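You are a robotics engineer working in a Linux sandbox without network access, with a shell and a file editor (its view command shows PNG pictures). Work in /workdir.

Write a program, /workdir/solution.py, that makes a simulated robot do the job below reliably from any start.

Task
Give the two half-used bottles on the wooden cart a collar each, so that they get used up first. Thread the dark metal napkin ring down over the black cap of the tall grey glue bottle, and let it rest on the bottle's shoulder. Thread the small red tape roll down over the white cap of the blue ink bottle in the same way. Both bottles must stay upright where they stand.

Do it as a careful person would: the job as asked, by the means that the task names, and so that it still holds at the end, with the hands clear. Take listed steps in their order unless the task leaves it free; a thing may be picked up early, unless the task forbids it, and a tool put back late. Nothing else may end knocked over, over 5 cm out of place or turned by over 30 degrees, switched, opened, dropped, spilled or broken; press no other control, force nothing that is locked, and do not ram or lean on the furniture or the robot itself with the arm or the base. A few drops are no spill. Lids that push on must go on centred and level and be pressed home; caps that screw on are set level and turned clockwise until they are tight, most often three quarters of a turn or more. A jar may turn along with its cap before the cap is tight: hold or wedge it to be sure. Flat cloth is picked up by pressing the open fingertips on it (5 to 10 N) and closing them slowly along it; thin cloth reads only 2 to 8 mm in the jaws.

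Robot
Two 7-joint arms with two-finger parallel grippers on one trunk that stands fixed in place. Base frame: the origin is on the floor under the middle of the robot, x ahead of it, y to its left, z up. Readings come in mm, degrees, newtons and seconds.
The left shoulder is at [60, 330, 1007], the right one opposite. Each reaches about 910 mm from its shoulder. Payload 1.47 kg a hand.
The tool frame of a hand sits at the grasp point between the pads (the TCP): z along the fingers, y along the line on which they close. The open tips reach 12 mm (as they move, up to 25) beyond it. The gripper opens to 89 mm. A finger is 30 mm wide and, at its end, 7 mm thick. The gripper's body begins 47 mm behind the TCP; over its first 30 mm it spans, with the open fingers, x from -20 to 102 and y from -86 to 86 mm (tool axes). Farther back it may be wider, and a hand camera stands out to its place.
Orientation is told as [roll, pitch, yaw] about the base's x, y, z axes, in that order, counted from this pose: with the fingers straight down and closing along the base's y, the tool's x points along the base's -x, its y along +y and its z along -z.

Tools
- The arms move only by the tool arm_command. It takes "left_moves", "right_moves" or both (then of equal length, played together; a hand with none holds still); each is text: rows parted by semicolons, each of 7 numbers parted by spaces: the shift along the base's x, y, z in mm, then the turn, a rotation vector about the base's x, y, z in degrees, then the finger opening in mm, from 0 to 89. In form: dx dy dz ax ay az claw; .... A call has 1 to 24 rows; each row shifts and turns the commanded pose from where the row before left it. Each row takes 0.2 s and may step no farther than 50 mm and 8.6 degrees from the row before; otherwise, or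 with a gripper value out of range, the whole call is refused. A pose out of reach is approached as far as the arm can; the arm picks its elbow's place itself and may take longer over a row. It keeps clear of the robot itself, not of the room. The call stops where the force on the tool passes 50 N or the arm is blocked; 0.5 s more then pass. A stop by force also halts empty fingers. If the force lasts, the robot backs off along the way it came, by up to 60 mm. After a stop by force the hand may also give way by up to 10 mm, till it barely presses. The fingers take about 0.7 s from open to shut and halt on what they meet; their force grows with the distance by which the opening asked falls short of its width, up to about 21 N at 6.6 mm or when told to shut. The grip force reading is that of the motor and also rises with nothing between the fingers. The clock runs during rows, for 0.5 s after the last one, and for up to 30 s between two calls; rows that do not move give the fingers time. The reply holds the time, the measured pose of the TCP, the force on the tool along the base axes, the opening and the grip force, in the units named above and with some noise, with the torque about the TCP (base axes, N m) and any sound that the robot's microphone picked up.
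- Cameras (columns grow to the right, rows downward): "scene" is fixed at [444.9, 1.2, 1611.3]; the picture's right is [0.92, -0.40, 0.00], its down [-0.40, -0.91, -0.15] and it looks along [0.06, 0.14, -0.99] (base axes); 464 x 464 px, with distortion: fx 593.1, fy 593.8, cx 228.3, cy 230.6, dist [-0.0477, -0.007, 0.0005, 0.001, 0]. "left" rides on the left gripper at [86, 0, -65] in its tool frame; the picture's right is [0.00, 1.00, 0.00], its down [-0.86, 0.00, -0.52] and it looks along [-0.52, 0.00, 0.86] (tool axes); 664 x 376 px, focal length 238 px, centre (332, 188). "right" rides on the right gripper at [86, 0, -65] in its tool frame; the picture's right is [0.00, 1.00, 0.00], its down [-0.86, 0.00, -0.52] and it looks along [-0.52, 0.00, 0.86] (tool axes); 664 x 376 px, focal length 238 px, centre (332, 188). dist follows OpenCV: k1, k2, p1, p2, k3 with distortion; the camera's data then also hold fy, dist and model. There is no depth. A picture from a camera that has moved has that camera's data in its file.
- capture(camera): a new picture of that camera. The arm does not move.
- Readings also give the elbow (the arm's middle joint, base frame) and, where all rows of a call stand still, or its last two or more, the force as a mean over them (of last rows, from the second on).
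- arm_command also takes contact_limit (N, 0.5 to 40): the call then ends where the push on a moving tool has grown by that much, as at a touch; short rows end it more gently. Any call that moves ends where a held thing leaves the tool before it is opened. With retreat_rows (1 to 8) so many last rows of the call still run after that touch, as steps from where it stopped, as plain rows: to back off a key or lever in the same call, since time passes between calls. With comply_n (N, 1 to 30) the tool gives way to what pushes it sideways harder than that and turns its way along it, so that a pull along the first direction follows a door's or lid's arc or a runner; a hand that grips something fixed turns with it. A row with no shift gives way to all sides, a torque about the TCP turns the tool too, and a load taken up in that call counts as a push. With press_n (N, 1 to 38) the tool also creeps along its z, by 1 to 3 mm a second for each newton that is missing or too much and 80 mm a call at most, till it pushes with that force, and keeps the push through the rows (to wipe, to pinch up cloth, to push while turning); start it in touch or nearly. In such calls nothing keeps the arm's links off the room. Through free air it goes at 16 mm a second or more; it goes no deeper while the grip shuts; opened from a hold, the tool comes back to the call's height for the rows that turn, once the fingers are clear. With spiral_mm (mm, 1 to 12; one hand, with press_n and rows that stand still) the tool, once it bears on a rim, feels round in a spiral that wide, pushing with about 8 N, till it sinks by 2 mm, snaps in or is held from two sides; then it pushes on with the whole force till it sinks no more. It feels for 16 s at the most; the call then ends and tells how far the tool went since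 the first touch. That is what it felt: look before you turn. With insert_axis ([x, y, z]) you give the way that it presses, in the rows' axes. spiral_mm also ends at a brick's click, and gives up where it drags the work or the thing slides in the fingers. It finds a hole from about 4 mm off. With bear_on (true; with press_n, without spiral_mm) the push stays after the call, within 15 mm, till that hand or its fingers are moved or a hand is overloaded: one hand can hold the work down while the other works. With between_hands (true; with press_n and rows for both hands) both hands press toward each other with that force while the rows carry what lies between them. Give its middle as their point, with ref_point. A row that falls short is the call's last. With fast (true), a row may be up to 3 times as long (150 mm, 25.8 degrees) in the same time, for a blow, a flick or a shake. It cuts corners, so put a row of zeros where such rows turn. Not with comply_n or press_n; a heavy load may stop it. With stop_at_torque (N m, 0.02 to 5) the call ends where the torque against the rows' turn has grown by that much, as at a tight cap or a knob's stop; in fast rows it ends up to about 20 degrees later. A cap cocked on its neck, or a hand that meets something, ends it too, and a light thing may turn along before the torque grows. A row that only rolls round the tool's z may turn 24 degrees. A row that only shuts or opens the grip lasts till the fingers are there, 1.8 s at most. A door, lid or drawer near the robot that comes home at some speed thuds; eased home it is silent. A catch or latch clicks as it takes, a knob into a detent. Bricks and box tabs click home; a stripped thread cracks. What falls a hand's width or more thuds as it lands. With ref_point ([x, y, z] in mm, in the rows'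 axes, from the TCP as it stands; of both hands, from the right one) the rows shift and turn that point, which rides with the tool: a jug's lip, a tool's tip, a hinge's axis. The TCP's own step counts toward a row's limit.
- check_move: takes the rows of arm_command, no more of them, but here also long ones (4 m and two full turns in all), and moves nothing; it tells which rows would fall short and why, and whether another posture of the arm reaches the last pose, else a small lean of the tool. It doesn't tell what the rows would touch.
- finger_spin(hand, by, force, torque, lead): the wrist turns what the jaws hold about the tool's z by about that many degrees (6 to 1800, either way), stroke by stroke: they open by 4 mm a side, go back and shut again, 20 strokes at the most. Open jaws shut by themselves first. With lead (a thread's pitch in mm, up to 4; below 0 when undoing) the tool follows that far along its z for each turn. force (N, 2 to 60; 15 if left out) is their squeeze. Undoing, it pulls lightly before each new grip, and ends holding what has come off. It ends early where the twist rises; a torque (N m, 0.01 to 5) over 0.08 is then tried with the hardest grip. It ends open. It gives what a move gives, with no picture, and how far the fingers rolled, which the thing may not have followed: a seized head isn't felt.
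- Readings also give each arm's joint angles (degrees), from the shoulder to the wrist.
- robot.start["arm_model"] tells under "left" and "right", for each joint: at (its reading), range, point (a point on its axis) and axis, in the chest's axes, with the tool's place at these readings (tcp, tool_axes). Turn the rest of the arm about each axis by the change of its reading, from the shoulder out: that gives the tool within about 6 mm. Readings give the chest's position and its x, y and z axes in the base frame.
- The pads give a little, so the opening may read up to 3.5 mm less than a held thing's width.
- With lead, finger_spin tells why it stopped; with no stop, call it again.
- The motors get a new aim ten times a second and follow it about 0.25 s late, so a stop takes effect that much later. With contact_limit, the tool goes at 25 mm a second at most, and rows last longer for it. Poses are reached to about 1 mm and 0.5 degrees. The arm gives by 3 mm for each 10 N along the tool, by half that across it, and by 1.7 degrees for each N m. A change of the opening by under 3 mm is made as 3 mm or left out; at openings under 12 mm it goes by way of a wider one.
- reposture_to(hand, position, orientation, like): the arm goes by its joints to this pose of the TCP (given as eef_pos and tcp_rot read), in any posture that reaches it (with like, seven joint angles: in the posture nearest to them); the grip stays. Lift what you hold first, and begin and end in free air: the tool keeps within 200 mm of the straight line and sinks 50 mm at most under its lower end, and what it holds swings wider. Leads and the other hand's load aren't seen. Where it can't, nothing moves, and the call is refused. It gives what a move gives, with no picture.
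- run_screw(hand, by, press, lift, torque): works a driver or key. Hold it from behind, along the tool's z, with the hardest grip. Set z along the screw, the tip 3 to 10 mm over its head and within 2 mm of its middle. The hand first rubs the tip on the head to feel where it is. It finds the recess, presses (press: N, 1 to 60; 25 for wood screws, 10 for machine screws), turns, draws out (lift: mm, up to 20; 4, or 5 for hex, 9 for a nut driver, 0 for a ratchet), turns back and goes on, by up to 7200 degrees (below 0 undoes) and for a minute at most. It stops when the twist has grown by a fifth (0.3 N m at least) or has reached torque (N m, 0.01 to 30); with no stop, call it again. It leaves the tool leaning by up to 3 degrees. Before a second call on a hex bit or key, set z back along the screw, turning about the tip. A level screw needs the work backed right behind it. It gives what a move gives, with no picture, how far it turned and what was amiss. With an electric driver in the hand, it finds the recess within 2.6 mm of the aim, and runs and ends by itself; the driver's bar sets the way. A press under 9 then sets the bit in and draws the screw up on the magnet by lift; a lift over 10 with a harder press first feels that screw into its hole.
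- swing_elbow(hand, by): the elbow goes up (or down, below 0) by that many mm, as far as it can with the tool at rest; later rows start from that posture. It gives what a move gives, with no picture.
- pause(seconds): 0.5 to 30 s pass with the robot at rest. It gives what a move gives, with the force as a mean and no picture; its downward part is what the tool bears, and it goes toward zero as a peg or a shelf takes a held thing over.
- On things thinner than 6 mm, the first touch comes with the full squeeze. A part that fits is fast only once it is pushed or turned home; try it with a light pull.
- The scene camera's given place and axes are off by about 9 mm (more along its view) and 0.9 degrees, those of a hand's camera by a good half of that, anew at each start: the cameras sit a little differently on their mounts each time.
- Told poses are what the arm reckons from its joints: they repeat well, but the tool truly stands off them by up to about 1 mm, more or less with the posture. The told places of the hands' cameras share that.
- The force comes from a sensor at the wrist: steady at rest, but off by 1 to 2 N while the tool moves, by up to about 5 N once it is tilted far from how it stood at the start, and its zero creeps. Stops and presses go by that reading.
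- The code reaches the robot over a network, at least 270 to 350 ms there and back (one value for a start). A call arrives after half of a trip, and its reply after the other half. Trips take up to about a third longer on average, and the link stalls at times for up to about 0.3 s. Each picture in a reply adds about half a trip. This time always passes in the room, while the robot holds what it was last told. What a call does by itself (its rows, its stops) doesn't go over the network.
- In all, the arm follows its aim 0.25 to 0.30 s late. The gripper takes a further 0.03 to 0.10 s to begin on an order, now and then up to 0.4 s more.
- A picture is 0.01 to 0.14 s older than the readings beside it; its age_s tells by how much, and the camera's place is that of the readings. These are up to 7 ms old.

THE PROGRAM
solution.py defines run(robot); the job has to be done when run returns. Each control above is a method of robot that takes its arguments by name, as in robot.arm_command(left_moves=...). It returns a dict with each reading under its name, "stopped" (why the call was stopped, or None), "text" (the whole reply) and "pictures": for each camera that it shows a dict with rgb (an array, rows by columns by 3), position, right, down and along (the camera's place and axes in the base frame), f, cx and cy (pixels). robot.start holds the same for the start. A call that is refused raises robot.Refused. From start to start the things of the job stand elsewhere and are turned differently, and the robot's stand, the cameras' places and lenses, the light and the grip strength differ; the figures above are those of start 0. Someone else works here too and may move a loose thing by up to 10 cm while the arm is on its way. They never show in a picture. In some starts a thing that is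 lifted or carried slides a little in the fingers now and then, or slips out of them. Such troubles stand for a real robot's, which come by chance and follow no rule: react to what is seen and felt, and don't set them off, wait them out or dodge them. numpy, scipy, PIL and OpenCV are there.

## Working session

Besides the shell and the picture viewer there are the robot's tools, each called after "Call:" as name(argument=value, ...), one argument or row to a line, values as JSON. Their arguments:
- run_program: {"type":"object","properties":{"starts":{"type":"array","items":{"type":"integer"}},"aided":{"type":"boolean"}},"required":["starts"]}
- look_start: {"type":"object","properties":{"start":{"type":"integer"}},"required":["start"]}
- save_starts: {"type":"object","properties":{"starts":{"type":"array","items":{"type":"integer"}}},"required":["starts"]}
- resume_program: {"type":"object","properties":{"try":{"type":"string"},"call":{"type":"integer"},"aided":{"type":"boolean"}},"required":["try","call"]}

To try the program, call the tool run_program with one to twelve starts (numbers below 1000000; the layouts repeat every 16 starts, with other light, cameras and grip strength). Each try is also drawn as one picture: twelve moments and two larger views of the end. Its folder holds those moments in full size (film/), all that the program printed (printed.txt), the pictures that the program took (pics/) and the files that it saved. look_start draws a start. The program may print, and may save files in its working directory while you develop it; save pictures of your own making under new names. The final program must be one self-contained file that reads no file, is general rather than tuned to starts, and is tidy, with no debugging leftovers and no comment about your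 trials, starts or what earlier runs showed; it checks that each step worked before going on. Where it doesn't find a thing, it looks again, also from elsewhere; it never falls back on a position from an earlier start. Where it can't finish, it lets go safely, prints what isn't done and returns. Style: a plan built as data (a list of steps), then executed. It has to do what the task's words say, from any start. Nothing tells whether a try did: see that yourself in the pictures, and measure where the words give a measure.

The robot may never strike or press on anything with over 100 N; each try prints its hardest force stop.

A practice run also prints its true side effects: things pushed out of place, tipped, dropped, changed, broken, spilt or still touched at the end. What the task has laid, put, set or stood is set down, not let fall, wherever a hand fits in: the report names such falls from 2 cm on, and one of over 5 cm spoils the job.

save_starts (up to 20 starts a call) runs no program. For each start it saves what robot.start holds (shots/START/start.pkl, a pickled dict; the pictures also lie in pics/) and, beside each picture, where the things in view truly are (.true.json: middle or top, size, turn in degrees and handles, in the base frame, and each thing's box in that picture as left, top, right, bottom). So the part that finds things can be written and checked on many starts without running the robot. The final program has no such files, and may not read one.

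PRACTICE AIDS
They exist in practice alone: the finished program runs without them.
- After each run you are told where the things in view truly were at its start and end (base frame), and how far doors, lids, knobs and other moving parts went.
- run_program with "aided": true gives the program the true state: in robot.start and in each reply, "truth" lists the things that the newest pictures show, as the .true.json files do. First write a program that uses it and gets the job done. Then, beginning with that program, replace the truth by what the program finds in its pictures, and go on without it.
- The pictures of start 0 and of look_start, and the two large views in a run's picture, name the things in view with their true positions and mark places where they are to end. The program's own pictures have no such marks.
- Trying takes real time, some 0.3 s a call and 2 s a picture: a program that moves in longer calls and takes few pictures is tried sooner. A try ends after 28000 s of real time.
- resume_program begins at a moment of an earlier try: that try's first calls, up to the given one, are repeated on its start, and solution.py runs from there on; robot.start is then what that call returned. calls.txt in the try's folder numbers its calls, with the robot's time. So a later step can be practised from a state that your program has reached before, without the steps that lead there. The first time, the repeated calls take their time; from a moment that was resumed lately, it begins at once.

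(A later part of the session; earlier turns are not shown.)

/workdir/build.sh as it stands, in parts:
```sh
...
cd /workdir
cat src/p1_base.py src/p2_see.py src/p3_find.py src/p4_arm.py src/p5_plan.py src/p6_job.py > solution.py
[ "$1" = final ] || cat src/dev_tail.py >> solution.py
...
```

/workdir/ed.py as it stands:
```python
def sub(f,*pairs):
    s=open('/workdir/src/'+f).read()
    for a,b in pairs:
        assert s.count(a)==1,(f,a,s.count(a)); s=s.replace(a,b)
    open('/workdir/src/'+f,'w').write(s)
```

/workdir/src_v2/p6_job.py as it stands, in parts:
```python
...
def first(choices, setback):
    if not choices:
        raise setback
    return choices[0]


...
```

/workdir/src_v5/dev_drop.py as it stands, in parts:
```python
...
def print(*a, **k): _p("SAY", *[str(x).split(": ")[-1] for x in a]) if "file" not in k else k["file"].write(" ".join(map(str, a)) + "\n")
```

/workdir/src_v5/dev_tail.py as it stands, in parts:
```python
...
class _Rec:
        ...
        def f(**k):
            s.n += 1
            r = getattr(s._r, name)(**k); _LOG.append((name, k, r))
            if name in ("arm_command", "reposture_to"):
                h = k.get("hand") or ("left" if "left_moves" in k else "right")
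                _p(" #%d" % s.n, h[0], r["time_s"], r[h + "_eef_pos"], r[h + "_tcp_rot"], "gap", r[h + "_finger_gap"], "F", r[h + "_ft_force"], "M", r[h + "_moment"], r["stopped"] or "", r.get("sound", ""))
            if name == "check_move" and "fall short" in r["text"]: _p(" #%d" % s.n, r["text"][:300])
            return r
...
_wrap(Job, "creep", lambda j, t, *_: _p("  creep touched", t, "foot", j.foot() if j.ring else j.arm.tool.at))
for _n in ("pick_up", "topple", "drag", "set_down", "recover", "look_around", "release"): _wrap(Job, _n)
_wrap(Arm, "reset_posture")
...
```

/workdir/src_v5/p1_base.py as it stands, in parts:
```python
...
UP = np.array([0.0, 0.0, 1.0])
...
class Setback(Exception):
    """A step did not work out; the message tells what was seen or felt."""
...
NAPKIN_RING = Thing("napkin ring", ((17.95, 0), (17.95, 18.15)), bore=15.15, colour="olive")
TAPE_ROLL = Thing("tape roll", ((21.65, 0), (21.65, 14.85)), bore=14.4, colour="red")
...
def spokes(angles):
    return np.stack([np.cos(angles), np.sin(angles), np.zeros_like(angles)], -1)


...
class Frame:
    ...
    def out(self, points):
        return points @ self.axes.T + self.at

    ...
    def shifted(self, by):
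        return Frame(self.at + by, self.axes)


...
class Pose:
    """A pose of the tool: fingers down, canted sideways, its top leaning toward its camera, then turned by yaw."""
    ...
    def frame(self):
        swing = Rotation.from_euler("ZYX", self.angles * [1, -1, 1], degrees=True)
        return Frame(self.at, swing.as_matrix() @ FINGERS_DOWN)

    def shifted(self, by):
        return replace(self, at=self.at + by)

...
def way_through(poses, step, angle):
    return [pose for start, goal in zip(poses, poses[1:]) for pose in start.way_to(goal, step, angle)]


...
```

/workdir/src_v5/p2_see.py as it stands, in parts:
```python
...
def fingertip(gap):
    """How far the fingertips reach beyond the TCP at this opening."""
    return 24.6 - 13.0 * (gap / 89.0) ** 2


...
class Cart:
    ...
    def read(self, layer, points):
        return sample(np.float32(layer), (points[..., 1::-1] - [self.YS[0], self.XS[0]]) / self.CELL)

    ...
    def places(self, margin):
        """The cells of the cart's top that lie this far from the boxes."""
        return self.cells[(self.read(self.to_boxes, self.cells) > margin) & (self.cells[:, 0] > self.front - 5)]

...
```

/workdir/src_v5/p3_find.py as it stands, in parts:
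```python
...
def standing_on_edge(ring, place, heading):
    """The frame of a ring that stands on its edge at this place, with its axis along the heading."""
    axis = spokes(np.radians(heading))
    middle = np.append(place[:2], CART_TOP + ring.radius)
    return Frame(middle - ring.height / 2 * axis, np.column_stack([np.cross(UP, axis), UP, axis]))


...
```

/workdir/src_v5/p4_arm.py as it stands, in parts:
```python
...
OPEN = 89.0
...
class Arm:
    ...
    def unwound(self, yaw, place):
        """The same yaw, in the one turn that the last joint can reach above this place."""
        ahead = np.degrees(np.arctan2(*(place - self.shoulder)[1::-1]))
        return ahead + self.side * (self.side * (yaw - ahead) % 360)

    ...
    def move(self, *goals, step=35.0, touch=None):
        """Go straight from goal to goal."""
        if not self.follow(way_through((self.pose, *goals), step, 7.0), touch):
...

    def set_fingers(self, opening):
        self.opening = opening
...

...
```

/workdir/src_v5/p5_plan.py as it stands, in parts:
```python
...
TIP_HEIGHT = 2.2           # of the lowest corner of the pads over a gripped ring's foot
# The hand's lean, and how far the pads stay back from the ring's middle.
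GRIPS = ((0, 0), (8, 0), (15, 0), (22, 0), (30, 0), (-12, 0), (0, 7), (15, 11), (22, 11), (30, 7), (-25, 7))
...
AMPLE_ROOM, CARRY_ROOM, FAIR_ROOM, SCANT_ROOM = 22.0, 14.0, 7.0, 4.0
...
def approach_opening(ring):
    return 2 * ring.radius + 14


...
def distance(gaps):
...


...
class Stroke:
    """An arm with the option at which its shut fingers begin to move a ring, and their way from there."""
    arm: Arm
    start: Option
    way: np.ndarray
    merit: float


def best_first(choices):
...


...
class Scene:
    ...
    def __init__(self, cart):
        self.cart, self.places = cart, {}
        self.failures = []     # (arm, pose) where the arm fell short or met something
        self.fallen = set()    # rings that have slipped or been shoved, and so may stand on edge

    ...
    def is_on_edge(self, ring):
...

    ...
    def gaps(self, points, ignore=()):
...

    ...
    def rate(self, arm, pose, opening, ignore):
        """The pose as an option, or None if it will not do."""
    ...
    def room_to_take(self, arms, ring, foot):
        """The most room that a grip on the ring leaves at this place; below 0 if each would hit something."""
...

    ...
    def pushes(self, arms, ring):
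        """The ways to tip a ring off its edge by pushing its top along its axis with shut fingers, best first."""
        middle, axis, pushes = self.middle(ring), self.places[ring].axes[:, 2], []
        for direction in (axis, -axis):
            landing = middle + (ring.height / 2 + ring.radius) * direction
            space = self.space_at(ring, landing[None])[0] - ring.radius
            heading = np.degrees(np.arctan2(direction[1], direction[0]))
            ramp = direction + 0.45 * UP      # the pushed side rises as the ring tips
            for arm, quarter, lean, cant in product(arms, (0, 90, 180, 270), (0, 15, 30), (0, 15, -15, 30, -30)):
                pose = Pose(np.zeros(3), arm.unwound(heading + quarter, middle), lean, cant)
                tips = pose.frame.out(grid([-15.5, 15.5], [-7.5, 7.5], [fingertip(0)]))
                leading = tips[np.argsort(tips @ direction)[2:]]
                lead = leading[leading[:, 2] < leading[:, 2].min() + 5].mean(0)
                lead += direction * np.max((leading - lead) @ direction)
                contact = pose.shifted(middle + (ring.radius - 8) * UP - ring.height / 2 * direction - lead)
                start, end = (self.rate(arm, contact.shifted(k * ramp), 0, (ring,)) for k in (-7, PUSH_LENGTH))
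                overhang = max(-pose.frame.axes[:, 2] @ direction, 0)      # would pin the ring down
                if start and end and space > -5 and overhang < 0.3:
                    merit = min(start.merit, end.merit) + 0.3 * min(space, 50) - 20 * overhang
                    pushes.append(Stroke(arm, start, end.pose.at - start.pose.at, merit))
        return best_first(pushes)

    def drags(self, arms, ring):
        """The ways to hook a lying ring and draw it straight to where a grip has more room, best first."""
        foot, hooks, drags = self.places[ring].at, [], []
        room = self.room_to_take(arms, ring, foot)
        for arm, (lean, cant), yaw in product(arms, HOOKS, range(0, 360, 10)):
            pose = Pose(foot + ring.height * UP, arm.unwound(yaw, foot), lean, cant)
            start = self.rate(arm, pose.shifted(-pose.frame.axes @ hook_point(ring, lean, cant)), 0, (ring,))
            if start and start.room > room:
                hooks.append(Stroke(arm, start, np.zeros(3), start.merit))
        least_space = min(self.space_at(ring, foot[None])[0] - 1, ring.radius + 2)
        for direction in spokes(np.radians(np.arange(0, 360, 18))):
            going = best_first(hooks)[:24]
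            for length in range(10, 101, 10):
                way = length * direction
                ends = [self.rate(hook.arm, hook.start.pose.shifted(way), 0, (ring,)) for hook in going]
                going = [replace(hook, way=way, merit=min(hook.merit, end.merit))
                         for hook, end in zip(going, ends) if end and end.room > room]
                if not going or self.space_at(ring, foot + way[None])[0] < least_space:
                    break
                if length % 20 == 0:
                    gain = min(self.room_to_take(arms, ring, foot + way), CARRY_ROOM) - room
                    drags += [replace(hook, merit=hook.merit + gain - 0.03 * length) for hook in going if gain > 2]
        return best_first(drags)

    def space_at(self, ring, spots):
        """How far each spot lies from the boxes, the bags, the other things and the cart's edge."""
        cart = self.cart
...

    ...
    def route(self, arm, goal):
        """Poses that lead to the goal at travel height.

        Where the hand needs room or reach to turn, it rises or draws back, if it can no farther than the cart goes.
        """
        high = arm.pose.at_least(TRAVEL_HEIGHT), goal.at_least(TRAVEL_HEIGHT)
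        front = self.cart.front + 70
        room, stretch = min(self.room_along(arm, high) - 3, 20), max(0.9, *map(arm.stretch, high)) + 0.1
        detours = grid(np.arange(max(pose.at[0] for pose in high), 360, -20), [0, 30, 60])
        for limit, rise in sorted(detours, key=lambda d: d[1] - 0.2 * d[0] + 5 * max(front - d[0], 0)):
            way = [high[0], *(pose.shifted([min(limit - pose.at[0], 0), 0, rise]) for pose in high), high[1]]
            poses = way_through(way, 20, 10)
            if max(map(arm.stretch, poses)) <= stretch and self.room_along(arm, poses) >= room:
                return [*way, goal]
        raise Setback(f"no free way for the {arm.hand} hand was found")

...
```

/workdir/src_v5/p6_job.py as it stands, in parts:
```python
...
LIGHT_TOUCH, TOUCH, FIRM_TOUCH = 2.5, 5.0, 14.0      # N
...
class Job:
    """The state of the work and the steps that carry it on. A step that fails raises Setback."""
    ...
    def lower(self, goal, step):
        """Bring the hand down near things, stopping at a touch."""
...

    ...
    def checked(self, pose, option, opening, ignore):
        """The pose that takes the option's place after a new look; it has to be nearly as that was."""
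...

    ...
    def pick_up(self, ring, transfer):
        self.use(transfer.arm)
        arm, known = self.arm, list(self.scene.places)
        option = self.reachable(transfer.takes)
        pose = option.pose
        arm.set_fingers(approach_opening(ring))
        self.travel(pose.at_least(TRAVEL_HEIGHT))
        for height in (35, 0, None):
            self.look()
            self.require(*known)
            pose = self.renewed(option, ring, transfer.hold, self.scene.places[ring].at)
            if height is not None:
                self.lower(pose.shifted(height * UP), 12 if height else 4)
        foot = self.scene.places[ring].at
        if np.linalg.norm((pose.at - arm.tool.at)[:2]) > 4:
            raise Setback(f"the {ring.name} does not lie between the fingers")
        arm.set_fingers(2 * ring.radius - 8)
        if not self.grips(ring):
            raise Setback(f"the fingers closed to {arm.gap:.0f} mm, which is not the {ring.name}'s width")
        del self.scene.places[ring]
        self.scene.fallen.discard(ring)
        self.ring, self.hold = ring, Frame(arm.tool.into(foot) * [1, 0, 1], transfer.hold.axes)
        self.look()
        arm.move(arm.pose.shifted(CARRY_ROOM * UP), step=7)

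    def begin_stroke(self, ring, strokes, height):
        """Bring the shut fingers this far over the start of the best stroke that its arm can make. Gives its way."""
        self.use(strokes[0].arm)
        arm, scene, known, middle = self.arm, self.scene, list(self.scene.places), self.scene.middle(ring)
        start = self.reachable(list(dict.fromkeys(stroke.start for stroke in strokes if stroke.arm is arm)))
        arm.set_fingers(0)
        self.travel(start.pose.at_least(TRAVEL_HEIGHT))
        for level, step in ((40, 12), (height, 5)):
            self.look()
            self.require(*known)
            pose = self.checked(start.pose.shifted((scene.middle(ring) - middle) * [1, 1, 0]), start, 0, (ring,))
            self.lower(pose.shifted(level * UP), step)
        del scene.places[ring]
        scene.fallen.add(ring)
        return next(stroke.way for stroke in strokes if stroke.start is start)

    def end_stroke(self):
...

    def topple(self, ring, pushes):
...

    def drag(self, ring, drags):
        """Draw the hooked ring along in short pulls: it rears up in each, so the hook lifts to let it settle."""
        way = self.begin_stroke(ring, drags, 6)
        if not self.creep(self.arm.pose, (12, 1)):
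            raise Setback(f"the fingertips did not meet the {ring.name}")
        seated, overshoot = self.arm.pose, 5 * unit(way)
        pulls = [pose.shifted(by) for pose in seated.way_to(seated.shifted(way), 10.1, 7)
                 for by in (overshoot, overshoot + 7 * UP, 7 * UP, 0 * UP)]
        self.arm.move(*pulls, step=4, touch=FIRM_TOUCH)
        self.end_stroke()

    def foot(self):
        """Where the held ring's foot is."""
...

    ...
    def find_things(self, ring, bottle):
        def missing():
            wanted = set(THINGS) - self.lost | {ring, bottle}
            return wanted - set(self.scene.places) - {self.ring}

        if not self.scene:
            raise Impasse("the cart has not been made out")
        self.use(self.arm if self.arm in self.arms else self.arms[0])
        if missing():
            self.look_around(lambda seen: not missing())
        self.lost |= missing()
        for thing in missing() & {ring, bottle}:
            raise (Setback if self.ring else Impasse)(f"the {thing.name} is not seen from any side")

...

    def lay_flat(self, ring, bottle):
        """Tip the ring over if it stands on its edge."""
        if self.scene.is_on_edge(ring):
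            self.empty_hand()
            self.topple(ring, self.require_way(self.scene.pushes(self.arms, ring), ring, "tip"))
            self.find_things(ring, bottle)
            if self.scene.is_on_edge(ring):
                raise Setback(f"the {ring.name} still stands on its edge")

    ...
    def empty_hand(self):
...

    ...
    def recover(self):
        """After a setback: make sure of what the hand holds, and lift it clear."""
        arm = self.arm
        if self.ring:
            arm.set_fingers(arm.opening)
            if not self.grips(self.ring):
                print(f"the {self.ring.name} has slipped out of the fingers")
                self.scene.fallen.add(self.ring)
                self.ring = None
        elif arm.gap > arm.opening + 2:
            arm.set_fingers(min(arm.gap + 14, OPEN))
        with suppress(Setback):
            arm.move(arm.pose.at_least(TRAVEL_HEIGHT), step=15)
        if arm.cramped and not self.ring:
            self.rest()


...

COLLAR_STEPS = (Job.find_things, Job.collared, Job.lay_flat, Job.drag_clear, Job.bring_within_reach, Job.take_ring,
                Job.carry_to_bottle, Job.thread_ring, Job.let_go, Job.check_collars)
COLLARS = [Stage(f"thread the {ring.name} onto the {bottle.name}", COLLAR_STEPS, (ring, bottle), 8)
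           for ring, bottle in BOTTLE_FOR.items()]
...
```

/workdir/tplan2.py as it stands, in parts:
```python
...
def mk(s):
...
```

```bash
cd /workdir && python - <<'E'
from ed import sub
sub('p5_plan.py',
('''    """An arm with the option at which its shut fingers begin to move a ring, and their way from there."""
    arm: Arm
    start: Option
    way: np.ndarray
    merit: float
''','''    """An arm with the option and the opening at which its fingers begin to move a ring, and their way from there."""
    arm: Arm
    start: Option
    opening: float
    way: np.ndarray
    merit: float
'''),
('Stroke(arm, start, end.pose.at - start.pose.at, merit)','Stroke(arm, start, 0, end.pose.at - start.pose.at, merit)'),
('''        foot, hooks, drags = self.places[ring].at, [], []
''','''        foot, hooks = self.places[ring].at, []
'''),
('''                hooks.append(Stroke(arm, start, np.zeros(3), start.merit))
        least_space = min(self.space_at(ring, foot[None])[0] - 1, ring.radius + 2)
        for direction in spokes(np.radians(np.arange(0, 360, 18))):
            going = best_first(hooks)[:24]
            for length in range(10, 101, 10):
                way = length * direction
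                ends = [self.rate(hook.arm, hook.start.pose.shifted(way), 0, (ring,)) for hook in going]
                going = [replace(hook, way=way, merit=min(hook.merit, end.merit))
                         for hook, end in zip(going, ends) if end and end.room > room]
                if not going or self.space_at(ring, foot + way[None])[0] < least_space:
                    break
                if length % 20 == 0:
                    gain = min(self.room_to_take(arms, ring, foot + way), CARRY_ROOM) - room
                    drags += [replace(hook, merit=hook.merit + gain - 0.03 * length) for hook in going if gain > 2]
        return best_first(drags)
''','''                hooks.append(Stroke(arm, start, 0, np.zeros(3), start.merit))
        return self.pulls(ring, hooks, room, lambda way: min(self.room_to_take(arms, ring, foot + way), CARRY_ROOM))

    def fetches(self, arms, ring):
        """The ways to pinch a ring that stands on its edge and take it straight into the open, best first."""
        middle, axis, pinches = self.middle(ring), self.places[ring].axes[:, 2], []
        heading = np.degrees(np.arctan2(axis[1], axis[0]))
        for arm, quarter, lean, aside in product(arms, (0, 90, 180, 270), (0, 15, 30, -15, -30), (0, 11, -11)):
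            width, overlap = (ring.height, 2) if quarter % 180 else (2 * ring.radius, 6)
            pose = Pose(middle + aside * spokes(np.radians(heading + quarter)), arm.unwound(heading + quarter, middle), lean)
            pose = pose.shifted((overlap - fingertip(width)) * pose.frame.axes[:, 2])
            start = self.rate(arm, pose, width + 14, (ring,))
            if start:
                pinches.append(Stroke(arm, start, width + 14, np.zeros(3), start.merit - 0.2 * abs(aside)))
        return self.pulls(ring, pinches, 0, lambda way: 0.3 * min(self.space_at(ring, middle + way[None])[0], 70))

    def pulls(self, ring, starts, room, worth):
        """The strokes from these starts that keep the hand this much room and raise worth(way), best first."""
        middle, present, pulls = self.middle(ring), worth(np.zeros(3)), []
        least_space = min(self.space_at(ring, middle[None])[0] - 1, ring.radius + 2)
        for direction in spokes(np.radians(np.arange(0, 360, 18))):
            going = best_first(starts)[:24]
            for length in range(10, 101, 10):
                way = length * direction
                ends = [self.rate(pull.arm, pull.start.pose.shifted(way), pull.opening, (ring,)) for pull in going]
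                going = [replace(pull, way=way, merit=min(pull.merit, end.merit))
                         for pull, end in zip(going, ends) if end and end.room > room]
                if not going or self.space_at(ring, middle + way[None])[0] < least_space:
                    break
                if length % 20 == 0:
                    gain = worth(way) - present
                    pulls += [replace(pull, merit=pull.merit + gain - 0.03 * length) for pull in going if gain > 2]
        return best_first(pulls)
'''),
('poses = way_through(way, 20, 10)','poses = [way[0], *way_through(way, 20, 10)]'),
)
E
./build.sh final; head -30 tplan.py
cat > tfetch.py <<'E'
from tplan2 import *
import collections,sys
rng=np.random.default_rng(1); ring=NAPKIN_RING if sys.argv[1]=='n' else TAPE_ROLL; C=collections.Counter()
for s in range(16):
    arms,sc=mk(s); del sc.places[ring]
    cells=sc.cart.cells[np.abs(sc.cart.cells[:,1])<240]; sp=sc.space_at(ring,cells)
    cells=cells[(sp>9)&(sp<22)&(cells[:,0]>sc.cart.front+60)]; n=0
    while n<6:
        c=cells[rng.integers(len(cells))]; h=rng.uniform(0,180); f=standing_on_edge(ring,c,h)
        pts=f.out(ring.corners)
        d=min(sc.cart.read(sc.cart.to_boxes,pts).min()+3,sc.cart.read(sc.cart.to_bags,pts).min(),distance(sc.gaps(pts,(ring,))))
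        if not 0<d<3: continue
        n+=1; sc.places[ring]=f
        near='box' if sc.cart.read(sc.cart.to_boxes,pts).min()<1 else 'bag' if sc.cart.read(sc.cart.to_bags,pts).min()<4 else 'thing'
        t=time.time(); p=sc.pushes(arms,ring); ft=sc.fetches(arms,ring)
        print(s,near,c[:2],'h%.0f'%h,'push %s'%(p and '%.1f m%.0f'%(p[0].start.room,p[0].merit)),'fetch %s'%(ft and '%.1f op%.0f lean %.0f way %s'%(ft[0].start.room,ft[0].opening,ft[0].start.pose.lean,ft[0].way[:2].round())),'%.1fs'%(time.time()-t))
        C[near,bool(p),bool(ft)]+=1; del sc.places[ring]
print(sorted(C.items()))
E
python tfetch.py n > /tmp/fn.txt & python tfetch.py t > /tmp/ft.txt; wait; cat /tmp/fn.txt; tail -1 /tmp/ft.txt
```

```text
1503 solution.py
import sys,time,json,pickle,glob
exec(''.join(open('src/'+f).read() for f in('p1_base.py','p2_see.py','p3_find.py','p4_arm.py','p5_plan.py')))
TH=dict(zip(['napkin ring','glue bottle','paper tape roll','ink bottle'],[NAPKIN_RING,GLUE_BOTTLE,TAPE_ROLL,INK_BOTTLE]))
class R: pass
CB=[t for t in json.load(open('shots/0/pics/000_scene.true.json'))['things'] if t['name']=='card box'][0]['centre']
def fake_cart(dx,dy):
    c=Cart.__new__(Cart); c.cells=grid(c.XS,c.YS,[730.]); c.back=np.where(c.YS>8+dy,706.5,732.5)+dx
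    c.to_boxes=c.signed_distance(c.XS[:,None]>=c.back-3); c.to_bags=c.signed_distance((c.YS[None]<-163+dy)&(c.XS[:,None]>480+dx)); return c
def layout(s):
    T={}
    for c in ['scene','left','right']:
        for t in json.load(open(f'shots/{s}/pics/000_{c}.true.json'))['things']: T[t['name']]=t
    dx,dy={0: (0, 0), 1: (100, -50), 2: (50, 0), 4: (0, -50), 6: (50, 0), 7: (50, 0), 8: (50, -50), 9: (100, -50), 10: (0, 0), 11: (50, -50), 12: (0, -50), 13: (50, -50), 14: (100, 0), 15: (0, -50), 3: (100, -50), 5: (50, -100)}[s]
    return T,dx,dy
if __name__=='__main__':
  for s in range(16):
    T,dx,dy=layout(s); r=R(); r.start=pickle.load(open(f'shots/{s}/start.pkl','rb'))
    arms=[Arm(r,'left'),Arm(r,'right')]; sc=Scene(fake_cart(dx,dy))
    for n,t in TH.items(): sc.places[t]=Frame(np.r_[T[n]['centre'][:2],730.])
    print(s,dx,dy,end=': ')
    for ring,b in((NAPKIN_RING,GLUE_BOTTLE),(TAPE_ROLL,INK_BOTTLE)):
        t=time.time(); tr=sc.transfers(arms,ring,sc.places[ring].at,sc.places[b].at+b.seat*UP,(b,))
        if tr:
            x=tr[0]; print('%s lean %.0f take %.0f (%.0f,%.1f) put %.0f (%.0f,%.1f) %.1fs'%(x.arm.hand,x.takes[0].pose.lean,x.takes[0].pose.yaw,x.takes[0].room,x.arm.strain(x.takes[0].pose),x.puts[0].pose.yaw,x.puts[0].room,x.arm.strain(x.puts[0].pose.at_least(920)),time.time()-t),end=' | ')
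        else: print('NONE',end=' | ')
        sc.places[ring]=sc.places[b].shifted(b.seat*UP)
    print()
0 thing [639.  69.] h171 push [] fetch [] 0.2s
0 thing [570.  30.] h136 push [] fetch 8.6 op32 lean 15 way [-35. -49.] 0.3s
0 thing [615.  90.] h55 push [] fetch 1.9 op32 lean -30 way [20.  0.] 0.2s
0 box [ 714. -141.] h47 push [] fetch 0.1 op32 lean 30 way [-65.  47.] 0.2s
0 thing [588.  87.] h135 push [] fetch 0.9 op50 lean 30 way [-57. -19.] 0.2s
0 box [690.   3.] h130 push [] fetch [] 0.1s
1 box [ 813. -135.] h29 push [] fetch [] 0.1s
1 thing [720. 120.] h112 push 6.0 m9 fetch 2.8 op50 lean -30 way [ 16. -12.] 0.2s
1 thing [684. 183.] h15 push 18.4 m19 fetch 14.4 op32 lean -15 way [19. 57.] 1.1s
1 thing [705. 183.] h115 push 9.9 m14 fetch 6.7 op50 lean 0 way [19. 57.] 0.7s
1 box [ 810. -138.] h106 push [] fetch [] 0.1s
1 box [ 810. -159.] h121 push [] fetch 0.5 op32 lean 30 way [-57.  19.] 0.2s
2 box [765. -45.] h159 push [] fetch [] 0.1s
2 thing [582.  69.] h32 push 15.0 m16 fetch 6.7 op32 lean -15 way [76. 25.] 0.6s
2 box [735. 174.] h114 push [] fetch 7.3 op32 lean 30 way [-57.  19.] 0.2s
2 box [759.  -9.] h114 push [] fetch [] 0.1s
2 bag [ 744. -144.] h44 push [] fetch [] 0.1s
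2 thing [588.  45.] h137 push 8.0 m6 fetch 9.8 op32 lean 0 way [57. 19.] 0.4s
3 thing [684.  36.] h120 push 6.9 m4 fetch 16.8 op32 lean 30 way [-35. -49.] 0.4s
3 thing [756. 198.] h131 push 15.7 m14 fetch 7.4 op32 lean 30 way [-31.  95.] 0.2s
3 thing [717. 153.] h104 push 9.9 m14 fetch 8.9 op50 lean -30 way [-65. -47.] 0.7s
3 box [ 813. -186.] h141 push [] fetch [] 0.1s
3 box [789.  57.] h27 push [] fetch [] 0.1s
3 thing [ 687. -174.] h72 push 4.9 m-2 fetch 9.8 op32 lean 15 way [-49.  35.] 0.5s
4 thing [ 705. -114.] h132 push [] fetch [] 0.1s
4 thing [558. 180.] h42 push [] fetch 5.0 op50 lean 15 way [ 0. 80.] 0.2s
4 box [687. 231.] h94 push 2.5 m-5 fetch 12.1 op32 lean 30 way [-65.  47.] 0.2s
4 box [684. 162.] h71 push [] fetch [] 0.1s
4 box [717. -57.] h178 push [] fetch [] 0.1s
4 box [684. -18.] h51 push [] fetch 3.3 op32 lean 30 way [-57.  19.] 0.2s
5 thing [681. -18.] h145 push 9.9 m12 fetch 2.3 op32 lean -15 way [-57.  19.] 0.3s
5 thing [717.   0.] h109 push 3.5 m0 fetch [] 0.2s
5 box [ 759. -216.] h108 push [] fetch [] 0.1s
5 thing [672.  60.] h26 push [] fetch 12.7 op50 lean 30 way [-57. -19.] 0.2s
5 box [741. 120.] h24 push [] fetch [] 0.1s
5 box [738. 120.] h81 push [] fetch [] 0.1s
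6 thing [594. 210.] h65 push 9.9 m16 fetch 9.0 op50 lean 0 way [ -0. -80.] 1.1s
6 box [ 762. -114.] h47 push [] fetch [] 0.1s
6 box [741. 198.] h18 push [] fetch 1.7 op50 lean 30 way [-65. -47.] 0.2s
6 bag [ 735. -144.] h11 push 8.7 m0 fetch [] 0.2s
6 thing [717. -60.] h136 push [] fetch 17.1 op32 lean -30 way [-57. -19.] 0.4s
6 box [759. -96.] h112 push [] fetch [] 0.1s
7 box [738.   9.] h142 push 6.4 m-5 fetch [] 0.1s
7 box [744. 144.] h12 push [] fetch [] 0.1s
7 box [768. -27.] h12 push [] fetch [] 0.1s
7 box [ 762. -108.] h99 push [] fetch [] 0.1s
7 box [735. 108.] h69 push [] fetch [] 0.1s
7 bag [ 753. -147.] h117 push [] fetch [] 0.1s
8 thing [588.  12.] h14 push 9.9 m4 fetch 10.1 op32 lean 30 way [ -0. -60.] 0.4s
8 thing [651.  54.] h148 push 9.9 m16 fetch 6.3 op32 lean -15 way [-25.  76.] 0.7s
8 thing [726. 168.] h97 push [] fetch [] 0.1s
8 box [ 762. -129.] h140 push [] fetch [] 0.1s
8 thing [720. 201.] h9 push [] fetch [] 0.1s
8 thing [612.   6.] h69 push 8.3 m13 fetch 9.7 op50 lean -30 way [-19. -57.] 0.7s
9 box [789. -42.] h122 push 2.8 m-2 fetch [] 0.2s
9 thing [768. 123.] h174 push [] fetch [] 0.1s
9 thing [639. 168.] h150 push 9.9 m15 fetch 12.1 op50 lean 0 way [ -0. -80.] 0.8s
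9 thing [768. 195.] h86 push [] fetch [] 0.2s
9 thing [ 741. -177.] h45 push [] fetch 3.6 op32 lean 15 way [-49.  35.] 0.3s
9 bag [ 702. -198.] h115 push 1.4 m-0 fetch 0.3 op50 lean 0 way [-19.  57.] 0.4s
10 thing [537.  36.] h84 push 0.0 m-5 fetch 8.4 op32 lean -15 way [ 47. -65.] 0.3s
10 bag [ 702. -144.] h49 push [] fetch 1.9 op32 lean 30 way [-35.  49.] 0.2s
10 box [684.  60.] h55 push [] fetch [] 0.1s
10 bag [ 666. -147.] h70 push 0.3 m-1 fetch 1.0 op50 lean -30 way [-19.  57.] 0.2s
10 box [ 711. -123.] h103 push 10.3 m-3 fetch [] 0.1s
10 box [690. 183.] h163 push [] fetch [] 0.1s
11 bag [ 729. -201.] h101 push [] fetch [] 0.1s
11 box [762. -60.] h24 push [] fetch [] 0.1s
11 box [741. 111.] h16 push [] fetch [] 0.2s
11 thing [651. 180.] h129 push [] fetch 3.0 op50 lean 15 way [19. 57.] 0.2s
11 bag [ 645. -201.] h97 push 0.3 m-1 fetch 5.1 op50 lean 0 way [19. 57.] 0.6s
11 box [759. -96.] h73 push [] fetch 1.4 op32 lean 30 way [-60.   0.] 0.2s
12 thing [549. -75.] h124 push 2.3 m1 fetch 10.3 op32 lean 15 way [ 25. -76.] 0.3s
12 box [690. -15.] h24 push [] fetch 1.7 op50 lean 30 way [-31.  95.] 0.2s
12 bag [ 612. -195.] h174 push 17.9 m11 fetch 12.5 op32 lean 0 way [19. 57.] 1.0s
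12 thing [552. 174.] h130 push 9.9 m17 fetch 6.3 op32 lean -15 way [ 35. -49.] 1.1s
12 box [687. 174.] h148 push [] fetch [] 0.2s
12 box [687.  -3.] h94 push 1.2 m-4 fetch 11.8 op32 lean 30 way [-57.  19.] 0.3s
13 thing [702. -12.] h37 push [] fetch [] 0.1s
13 thing [687. -36.] h69 push 5.6 m1 fetch [] 0.1s
13 box [ 768. -168.] h167 push [] fetch [] 0.1s
13 box [ 759. -192.] h114 push [] fetch [] 0.1s
13 thing [633.  15.] h69 push 7.3 m9 fetch 8.4 op32 lean 0 way [-19.  57.] 0.6s
13 thing [ 666. -132.] h117 push [] fetch 5.0 op50 lean 15 way [-76.  25.] 0.2s
14 thing [ 774. -120.] h7 push [] fetch [] 0.1s
14 box [786. 102.] h90 push 2.1 m-3 fetch 12.7 op32 lean 30 way [-57. -19.] 0.2s
14 thing [ 708. -120.] h145 push 4.4 m4 fetch 5.2 op32 lean 15 way [-65.  47.] 0.3s
14 box [810. -96.] h53 push [] fetch [] 0.1s
14 bag [ 747. -147.] h109 push [] fetch [] 0.1s
14 box [789.  18.] h160 push [] fetch [] 0.1s
15 thing [ 651. -111.] h150 push [] fetch [] 0.1s
15 box [720. -81.] h15 push [] fetch [] 0.1s
15 thing [621. -48.] h6 push 0.0 m2 fetch [] 0.2s
15 box [ 711. -114.] h70 push [] fetch [] 0.1s
15 box [711. -84.] h124 push [] fetch [] 0.1s
15 thing [ 657. -102.] h155 push [] fetch [] 0.1s
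[(('bag', False, False), 4), (('bag', False, True), 1), (('bag', True, False), 1), (('bag', True, True), 4), (('box', False, False), 31), (('box', False, True), 7), (('box', True, False), 3), (('box', True, True), 3), (('thing', False, False), 10), (('thing', False, True), 9), (('thing', True, False), 3), (('thing', True, True), 20)]
[(('bag', False, False), 1), (('bag', False, True), 1), (('bag', True, False), 2), (('bag', True, True), 7), (('box', False, False), 22), (('box', False, True), 9), (('box', True, False), 2), (('box', True, True), 4), (('thing', False, False), 11), (('thing', False, True), 15), (('thing', True, True), 22)]
```

```bash
cd /workdir && sed -i 's/(0, 15, 30, -15, -30), (0, 11, -11))/range(-60, 31, 15), (0, 11, -11))/' src/p5_plan.py && (python tfetch.py n > /tmp/fn.txt & python tfetch.py t > /tmp/ft.txt; wait; grep "lean -[46]" /tmp/fn.txt | head -40; tail -1 /tmp/fn.txt; tail -1 /tmp/ft.txt)
```

```text
0 box [690.   3.] h130 push [] fetch 6.5 op32 lean -60 way [-35. -49.] 0.2s
1 thing [720. 120.] h112 push 6.0 m9 fetch 2.5 op50 lean -45 way [ 32. -24.] 0.3s
1 thing [684. 183.] h15 push 18.4 m19 fetch 21.1 op32 lean -60 way [19. 57.] 1.1s
1 thing [705. 183.] h115 push 9.9 m14 fetch 14.5 op50 lean -60 way [19. 57.] 0.9s
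1 box [ 810. -138.] h106 push [] fetch 2.6 op32 lean -45 way [-40.   0.] 0.2s
1 box [ 810. -159.] h121 push [] fetch 1.4 op32 lean -45 way [-57.  19.] 0.2s
5 thing [717.   0.] h109 push 3.5 m0 fetch 0.5 op32 lean -45 way [-12.  16.] 0.2s
5 box [ 759. -216.] h108 push [] fetch 2.4 op32 lean -45 way [-49.  35.] 0.2s
6 box [759. -96.] h112 push [] fetch 2.0 op32 lean -45 way [-80.   0.] 0.2s
8 thing [588.  12.] h14 push 9.9 m4 fetch 12.6 op32 lean -45 way [ -0. -60.] 0.6s
8 thing [612.   6.] h69 push 8.3 m13 fetch 11.2 op50 lean -45 way [-19. -57.] 0.9s
9 box [789. -42.] h122 push 2.8 m-2 fetch 18.5 op32 lean -60 way [-57.  19.] 0.3s
10 box [ 711. -123.] h103 push 10.3 m-3 fetch 2.9 op32 lean -45 way [-49.  35.] 0.2s
10 box [690. 183.] h163 push [] fetch 2.6 op50 lean -60 way [-38.  12.] 0.2s
11 box [762. -60.] h24 push [] fetch 3.3 op50 lean -60 way [-76. -25.] 0.2s
11 thing [651. 180.] h129 push [] fetch 7.7 op50 lean -60 way [19. 57.] 0.3s
12 box [687. 174.] h148 push [] fetch 1.6 op50 lean -60 way [-57.  19.] 0.2s
14 thing [ 708. -120.] h145 push 4.4 m4 fetch 3.6 op32 lean -45 way [-65.  47.] 0.3s
14 box [789.  18.] h160 push [] fetch 3.0 op50 lean -60 way [-57.  19.] 0.2s
[(('bag', False, False), 4), (('bag', False, True), 1), (('bag', True, False), 1), (('bag', True, True), 4), (('box', False, False), 23), (('box', False, True), 15), (('box', True, False), 1), (('box', True, True), 5), (('thing', False, False), 10), (('thing', False, True), 9), (('thing', True, False), 2), (('thing', True, True), 21)]
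[(('bag', False, False), 1), (('bag', False, True), 1), (('bag', True, False), 2), (('bag', True, True), 7), (('box', False, False), 19), (('box', False, True), 12), (('box', True, False), 2), (('box', True, True), 4), (('thing', False, False), 10), (('thing', False, True), 16), (('thing', True, True), 22)]
```

```bash
cd /workdir && python - <<'E'
from ed import sub
sub('p5_plan.py',
('''        for arm, quarter, lean, aside in product(arms, (0, 90, 180, 270), range(-60, 31, 15), (0, 11, -11)):
            width, overlap = (ring.height, 2) if quarter % 180 else (2 * ring.radius, 6)
            pose = Pose(middle + aside * spokes(np.radians(heading + quarter)), arm.unwound(heading + quarter, middle), lean)
            pose = pose.shifted((overlap - fingertip(width)) * pose.frame.axes[:, 2])
            start = self.rate(arm, pose, width + 14, (ring,))
            if start:
                pinches.append(Stroke(arm, start, width + 14, np.zeros(3), start.merit - 0.2 * abs(aside)))
''','''        for arm, quarter, lean, aside in product(arms, (0, 90, 180, 270), range(-45, 31, 15), (0, 11, -11)):
            width, past_middle = (ring.height, 2) if quarter % 180 else (2 * ring.radius, 6)
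            pose = Pose(middle, arm.unwound(heading + quarter, middle), lean)
            offset = aside * spokes(np.radians(pose.yaw)) + (past_middle - fingertip(width)) * pose.frame.axes[:, 2]
            start = self.rate(arm, pose.shifted(offset), width + FINGER_PLAY, (ring,))
            if start:
                pinches.append(Stroke(arm, start, width + FINGER_PLAY, np.zeros(3), start.merit - 0.2 * abs(aside)))
'''),
('''    return 2 * ring.radius + 14
''','''    return 2 * ring.radius + FINGER_PLAY
'''),
('''# The hand's lean, and how far''','''FINGER_PLAY = 14.0         # the fingers come down this much wider than what they are to grip
SQUEEZE = 8.0              # and are then told to close this much narrower than it
# The hand's lean, and how far'''),
)
sub('p6_job.py',
('arm.set_fingers(2 * ring.radius - 8)','arm.set_fingers(2 * ring.radius - SQUEEZE)'),
('min(arm.gap + 14, OPEN)','min(arm.gap + FINGER_PLAY, OPEN)'),
('Bring the shut fingers this far','Bring the fingers this far'),
('''        arm.set_fingers(0)
''','''        chosen = next(stroke for stroke in strokes if stroke.start is start)
        arm.set_fingers(chosen.opening)
'''),
('''            pose = self.checked(start.pose.shifted((scene.middle(ring) - middle) * [1, 1, 0]), start, 0, (ring,))
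            self.lower(pose.shifted(level * UP), step)
''','''            pose = start.pose.shifted((scene.middle(ring) - middle) * [1, 1, 0])
            self.lower(self.checked(pose, start, chosen.opening, (ring,)).shifted(level * UP), step)
'''),
('        return next(stroke.way for stroke in strokes if stroke.start is start)\n','        return chosen.way\n'),
('''    def drag(self, ring, drags):
''','''    def fetch(self, ring, fetches):
        """Pinch the ring that stands on its edge, move it just over the wood and let it stand again."""
        way = self.begin_stroke(ring, fetches, 0)
        arm, start, opening = self.arm, self.arm.pose, self.arm.opening
        arm.set_fingers(opening - FINGER_PLAY - SQUEEZE)
        if arm.gap < arm.opening + 3:
            raise Setback(f"the fingers did not close on the {ring.name}")
        arm.move(start.shifted(2 * UP), start.shifted(way + 2 * UP), start.shifted(way), step=4, touch=FIRM_TOUCH)
        arm.set_fingers(opening)
        self.end_stroke()

    def drag(self, ring, drags):
'''),
('''    def lay_flat(self, ring, bottle):
''','''    def stand_clear(self, ring, bottle):
        """Where the ring stands on its edge too near to other things to be tipped, take it into the open."""
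        if not self.scene.is_on_edge(ring):
            return
        self.empty_hand()
        pushes, fetches = self.scene.pushes(self.arms, ring), self.scene.fetches(self.arms, ring)
        if fetches and (not pushes or pushes[0].start.room < min(fetches[0].start.room, FAIR_ROOM)):
            self.fetch(ring, fetches)
            self.find_things(ring, bottle)

    def lay_flat(self, ring, bottle):
'''),
('''            self.empty_hand()
            self.topple(''','''            self.topple('''),
('''COLLAR_STEPS = (Job.find_things, Job.collared, Job.lay_flat, Job.drag_clear, Job.bring_within_reach, Job.take_ring,
                Job.carry_to_bottle, Job.thread_ring, Job.let_go, Job.check_collars)
''','''COLLAR_STEPS = (Job.find_things, Job.collared, Job.stand_clear, Job.lay_flat, Job.drag_clear, Job.bring_within_reach,
                Job.take_ring, Job.carry_to_bottle, Job.thread_ring, Job.let_go, Job.check_collars)
'''),
)
E
sed -i 's/"pick_up", "topple"/"pick_up", "fetch", "topple"/' src/dev_tail.py; ./build.sh; awk 'length>120' src/p*.py
```

```text
1587 solution.py
```

Call:
resume_program(
  try="033_start7006",
  call=43,
)

```text
start 7006: the program ran to its end; ended at 278 s after 103 calls; force stops 0; side effects: ring tipped; ring was dropped, not set down; picture: runs/034_start7006/film.png
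truly, at the start (base frame, mm): napkin ring middle [671.0, -24.0, 739.0], turned -141.0 degrees; glue bottle middle [741.0, -96.0, 792.0], turned -26.0 degrees; paper tape roll middle [622.0, 57.0, 737.0], turned -65.0 degrees; ink bottle middle [711.0, 190.0, 777.0], turned 134.0 degrees
truly, at the end (base frame, mm): napkin ring middle [691.0, -156.0, 747.0], turned 170.0 degrees; glue bottle middle [741.0, -96.0, 792.0], turned -26.0 degrees; paper tape roll middle [712.0, 189.0, 812.0], turned -57.0 degrees; ink bottle middle [711.0, 190.0, 777.0], turned 134.0 degrees; flat gift bag middle [674.0, -324.0, 754.0], turned -84.0 degrees; flat gift bag middle [670.0, -322.0, 747.0], turned -95.0 degrees; flat gift bag middle [671.0, -317.0, 740.0], turned -92.0 degrees; flat gift bag middle [672.0, -321.0, 733.0], turned -84.0 degrees
truly, parts that move: cart pull out tray slides from 0 (shut) to 260 (open) mm: 0 at the start, 0 to 0 on the way, 0 at the end
thread the napkin ring onto the glue bottle: Setback: the napkin ring is not in sight
thread the napkin ring onto the glue bottle: Impasse: the napkin ring is not seen from any side
thread the napkin ring onto the glue bottle: Impasse: the napkin ring is not seen from any side
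NOT DONE: thread the napkin ring onto the glue bottle
```

```bash
cd /workdir && python - <<'E'
from ed import sub
sub('p6_job.py',
('''        self.lost |= missing()
''','''        self.lost |= missing()
        self.scene.fallen |= missing() & {ring}
'''))
sub('p5_plan.py',('# rings that have slipped or been shoved, and so may stand on edge','# rings that have slipped, been shoved or gone missing, and so may stand on edge'))
E
./build.sh; awk 'length>120' src/p*.py
```

```text
1588 solution.py
```

Call:
run_program(
  starts=[7006],
)

```text
start 7006: the program ran to its end; ended at 122 s after 65 calls; force stops 0; side effects: none; picture: runs/035_start7006/film.png
truly, at the start (base frame, mm): napkin ring middle [671.0, -24.0, 739.0], turned -141.0 degrees; glue bottle middle [741.0, -96.0, 792.0], turned -26.0 degrees; paper tape roll middle [622.0, 57.0, 737.0], turned -65.0 degrees; ink bottle middle [711.0, 190.0, 777.0], turned 134.0 degrees
truly, at the end (base frame, mm): napkin ring middle [740.0, -96.0, 836.0], turned -143.0 degrees; glue bottle middle [741.0, -96.0, 792.0], turned -26.0 degrees; paper tape roll middle [711.0, 190.0, 812.0], turned -58.0 degrees; ink bottle middle [711.0, 190.0, 777.0], turned 134.0 degrees; flat gift bag middle [674.0, -322.0, 754.0], turned -84.0 degrees; flat gift bag middle [670.0, -322.0, 747.0], turned -95.0 degrees; flat gift bag middle [671.0, -317.0, 740.0], turned -92.0 degrees; flat gift bag middle [672.0, -321.0, 733.0], turned -84.0 degrees
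truly, parts that move: cart pull out tray slides from 0 (shut) to 260 (open) mm: 0 at the start, 0 to 0 on the way, 0 at the end
```

Call:
resume_program(
  try="033_start7006",
  call=43,
)

```text
start 7006: the program ran to its end; ended at 362 s after 153 calls; force stops 0; side effects: ring tipped; picture: runs/036_start7006/film.png
truly, at the start (base frame, mm): napkin ring middle [671.0, -24.0, 739.0], turned -141.0 degrees; glue bottle middle [741.0, -96.0, 792.0], turned -26.0 degrees; paper tape roll middle [622.0, 57.0, 737.0], turned -65.0 degrees; ink bottle middle [711.0, 190.0, 777.0], turned 134.0 degrees
truly, at the end (base frame, mm): napkin ring middle [740.0, -96.0, 836.0], turned 108.0 degrees; glue bottle middle [741.0, -96.0, 792.0], turned -26.0 degrees; paper tape roll middle [711.0, 190.0, 812.0], turned -57.0 degrees; ink bottle middle [711.0, 190.0, 777.0], turned 134.0 degrees; flat gift bag middle [674.0, -324.0, 754.0], turned -84.0 degrees; flat gift bag middle [670.0, -322.0, 747.0], turned -95.0 degrees; flat gift bag middle [671.0, -317.0, 740.0], turned -92.0 degrees; flat gift bag middle [672.0, -321.0, 733.0], turned -84.0 degrees
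truly, parts that move: cart pull out tray slides from 0 (shut) to 260 (open) mm: 0 at the start, 0 to 0 on the way, 0 at the end
thread the napkin ring onto the glue bottle: Impasse: the napkin ring is not seen from any side
thread the napkin ring onto the glue bottle: Setback: stopped in row 5 (right hand): the held thing left the tool; the commanded pose is now the measured one
the napkin ring has slipped out of the fingers
thread the napkin ring onto the glue bottle: Setback: stopped in row 10 (right hand): the held thing left the tool; the commanded pose is now the measured one
the napkin ring has slipped out of the fingers
```

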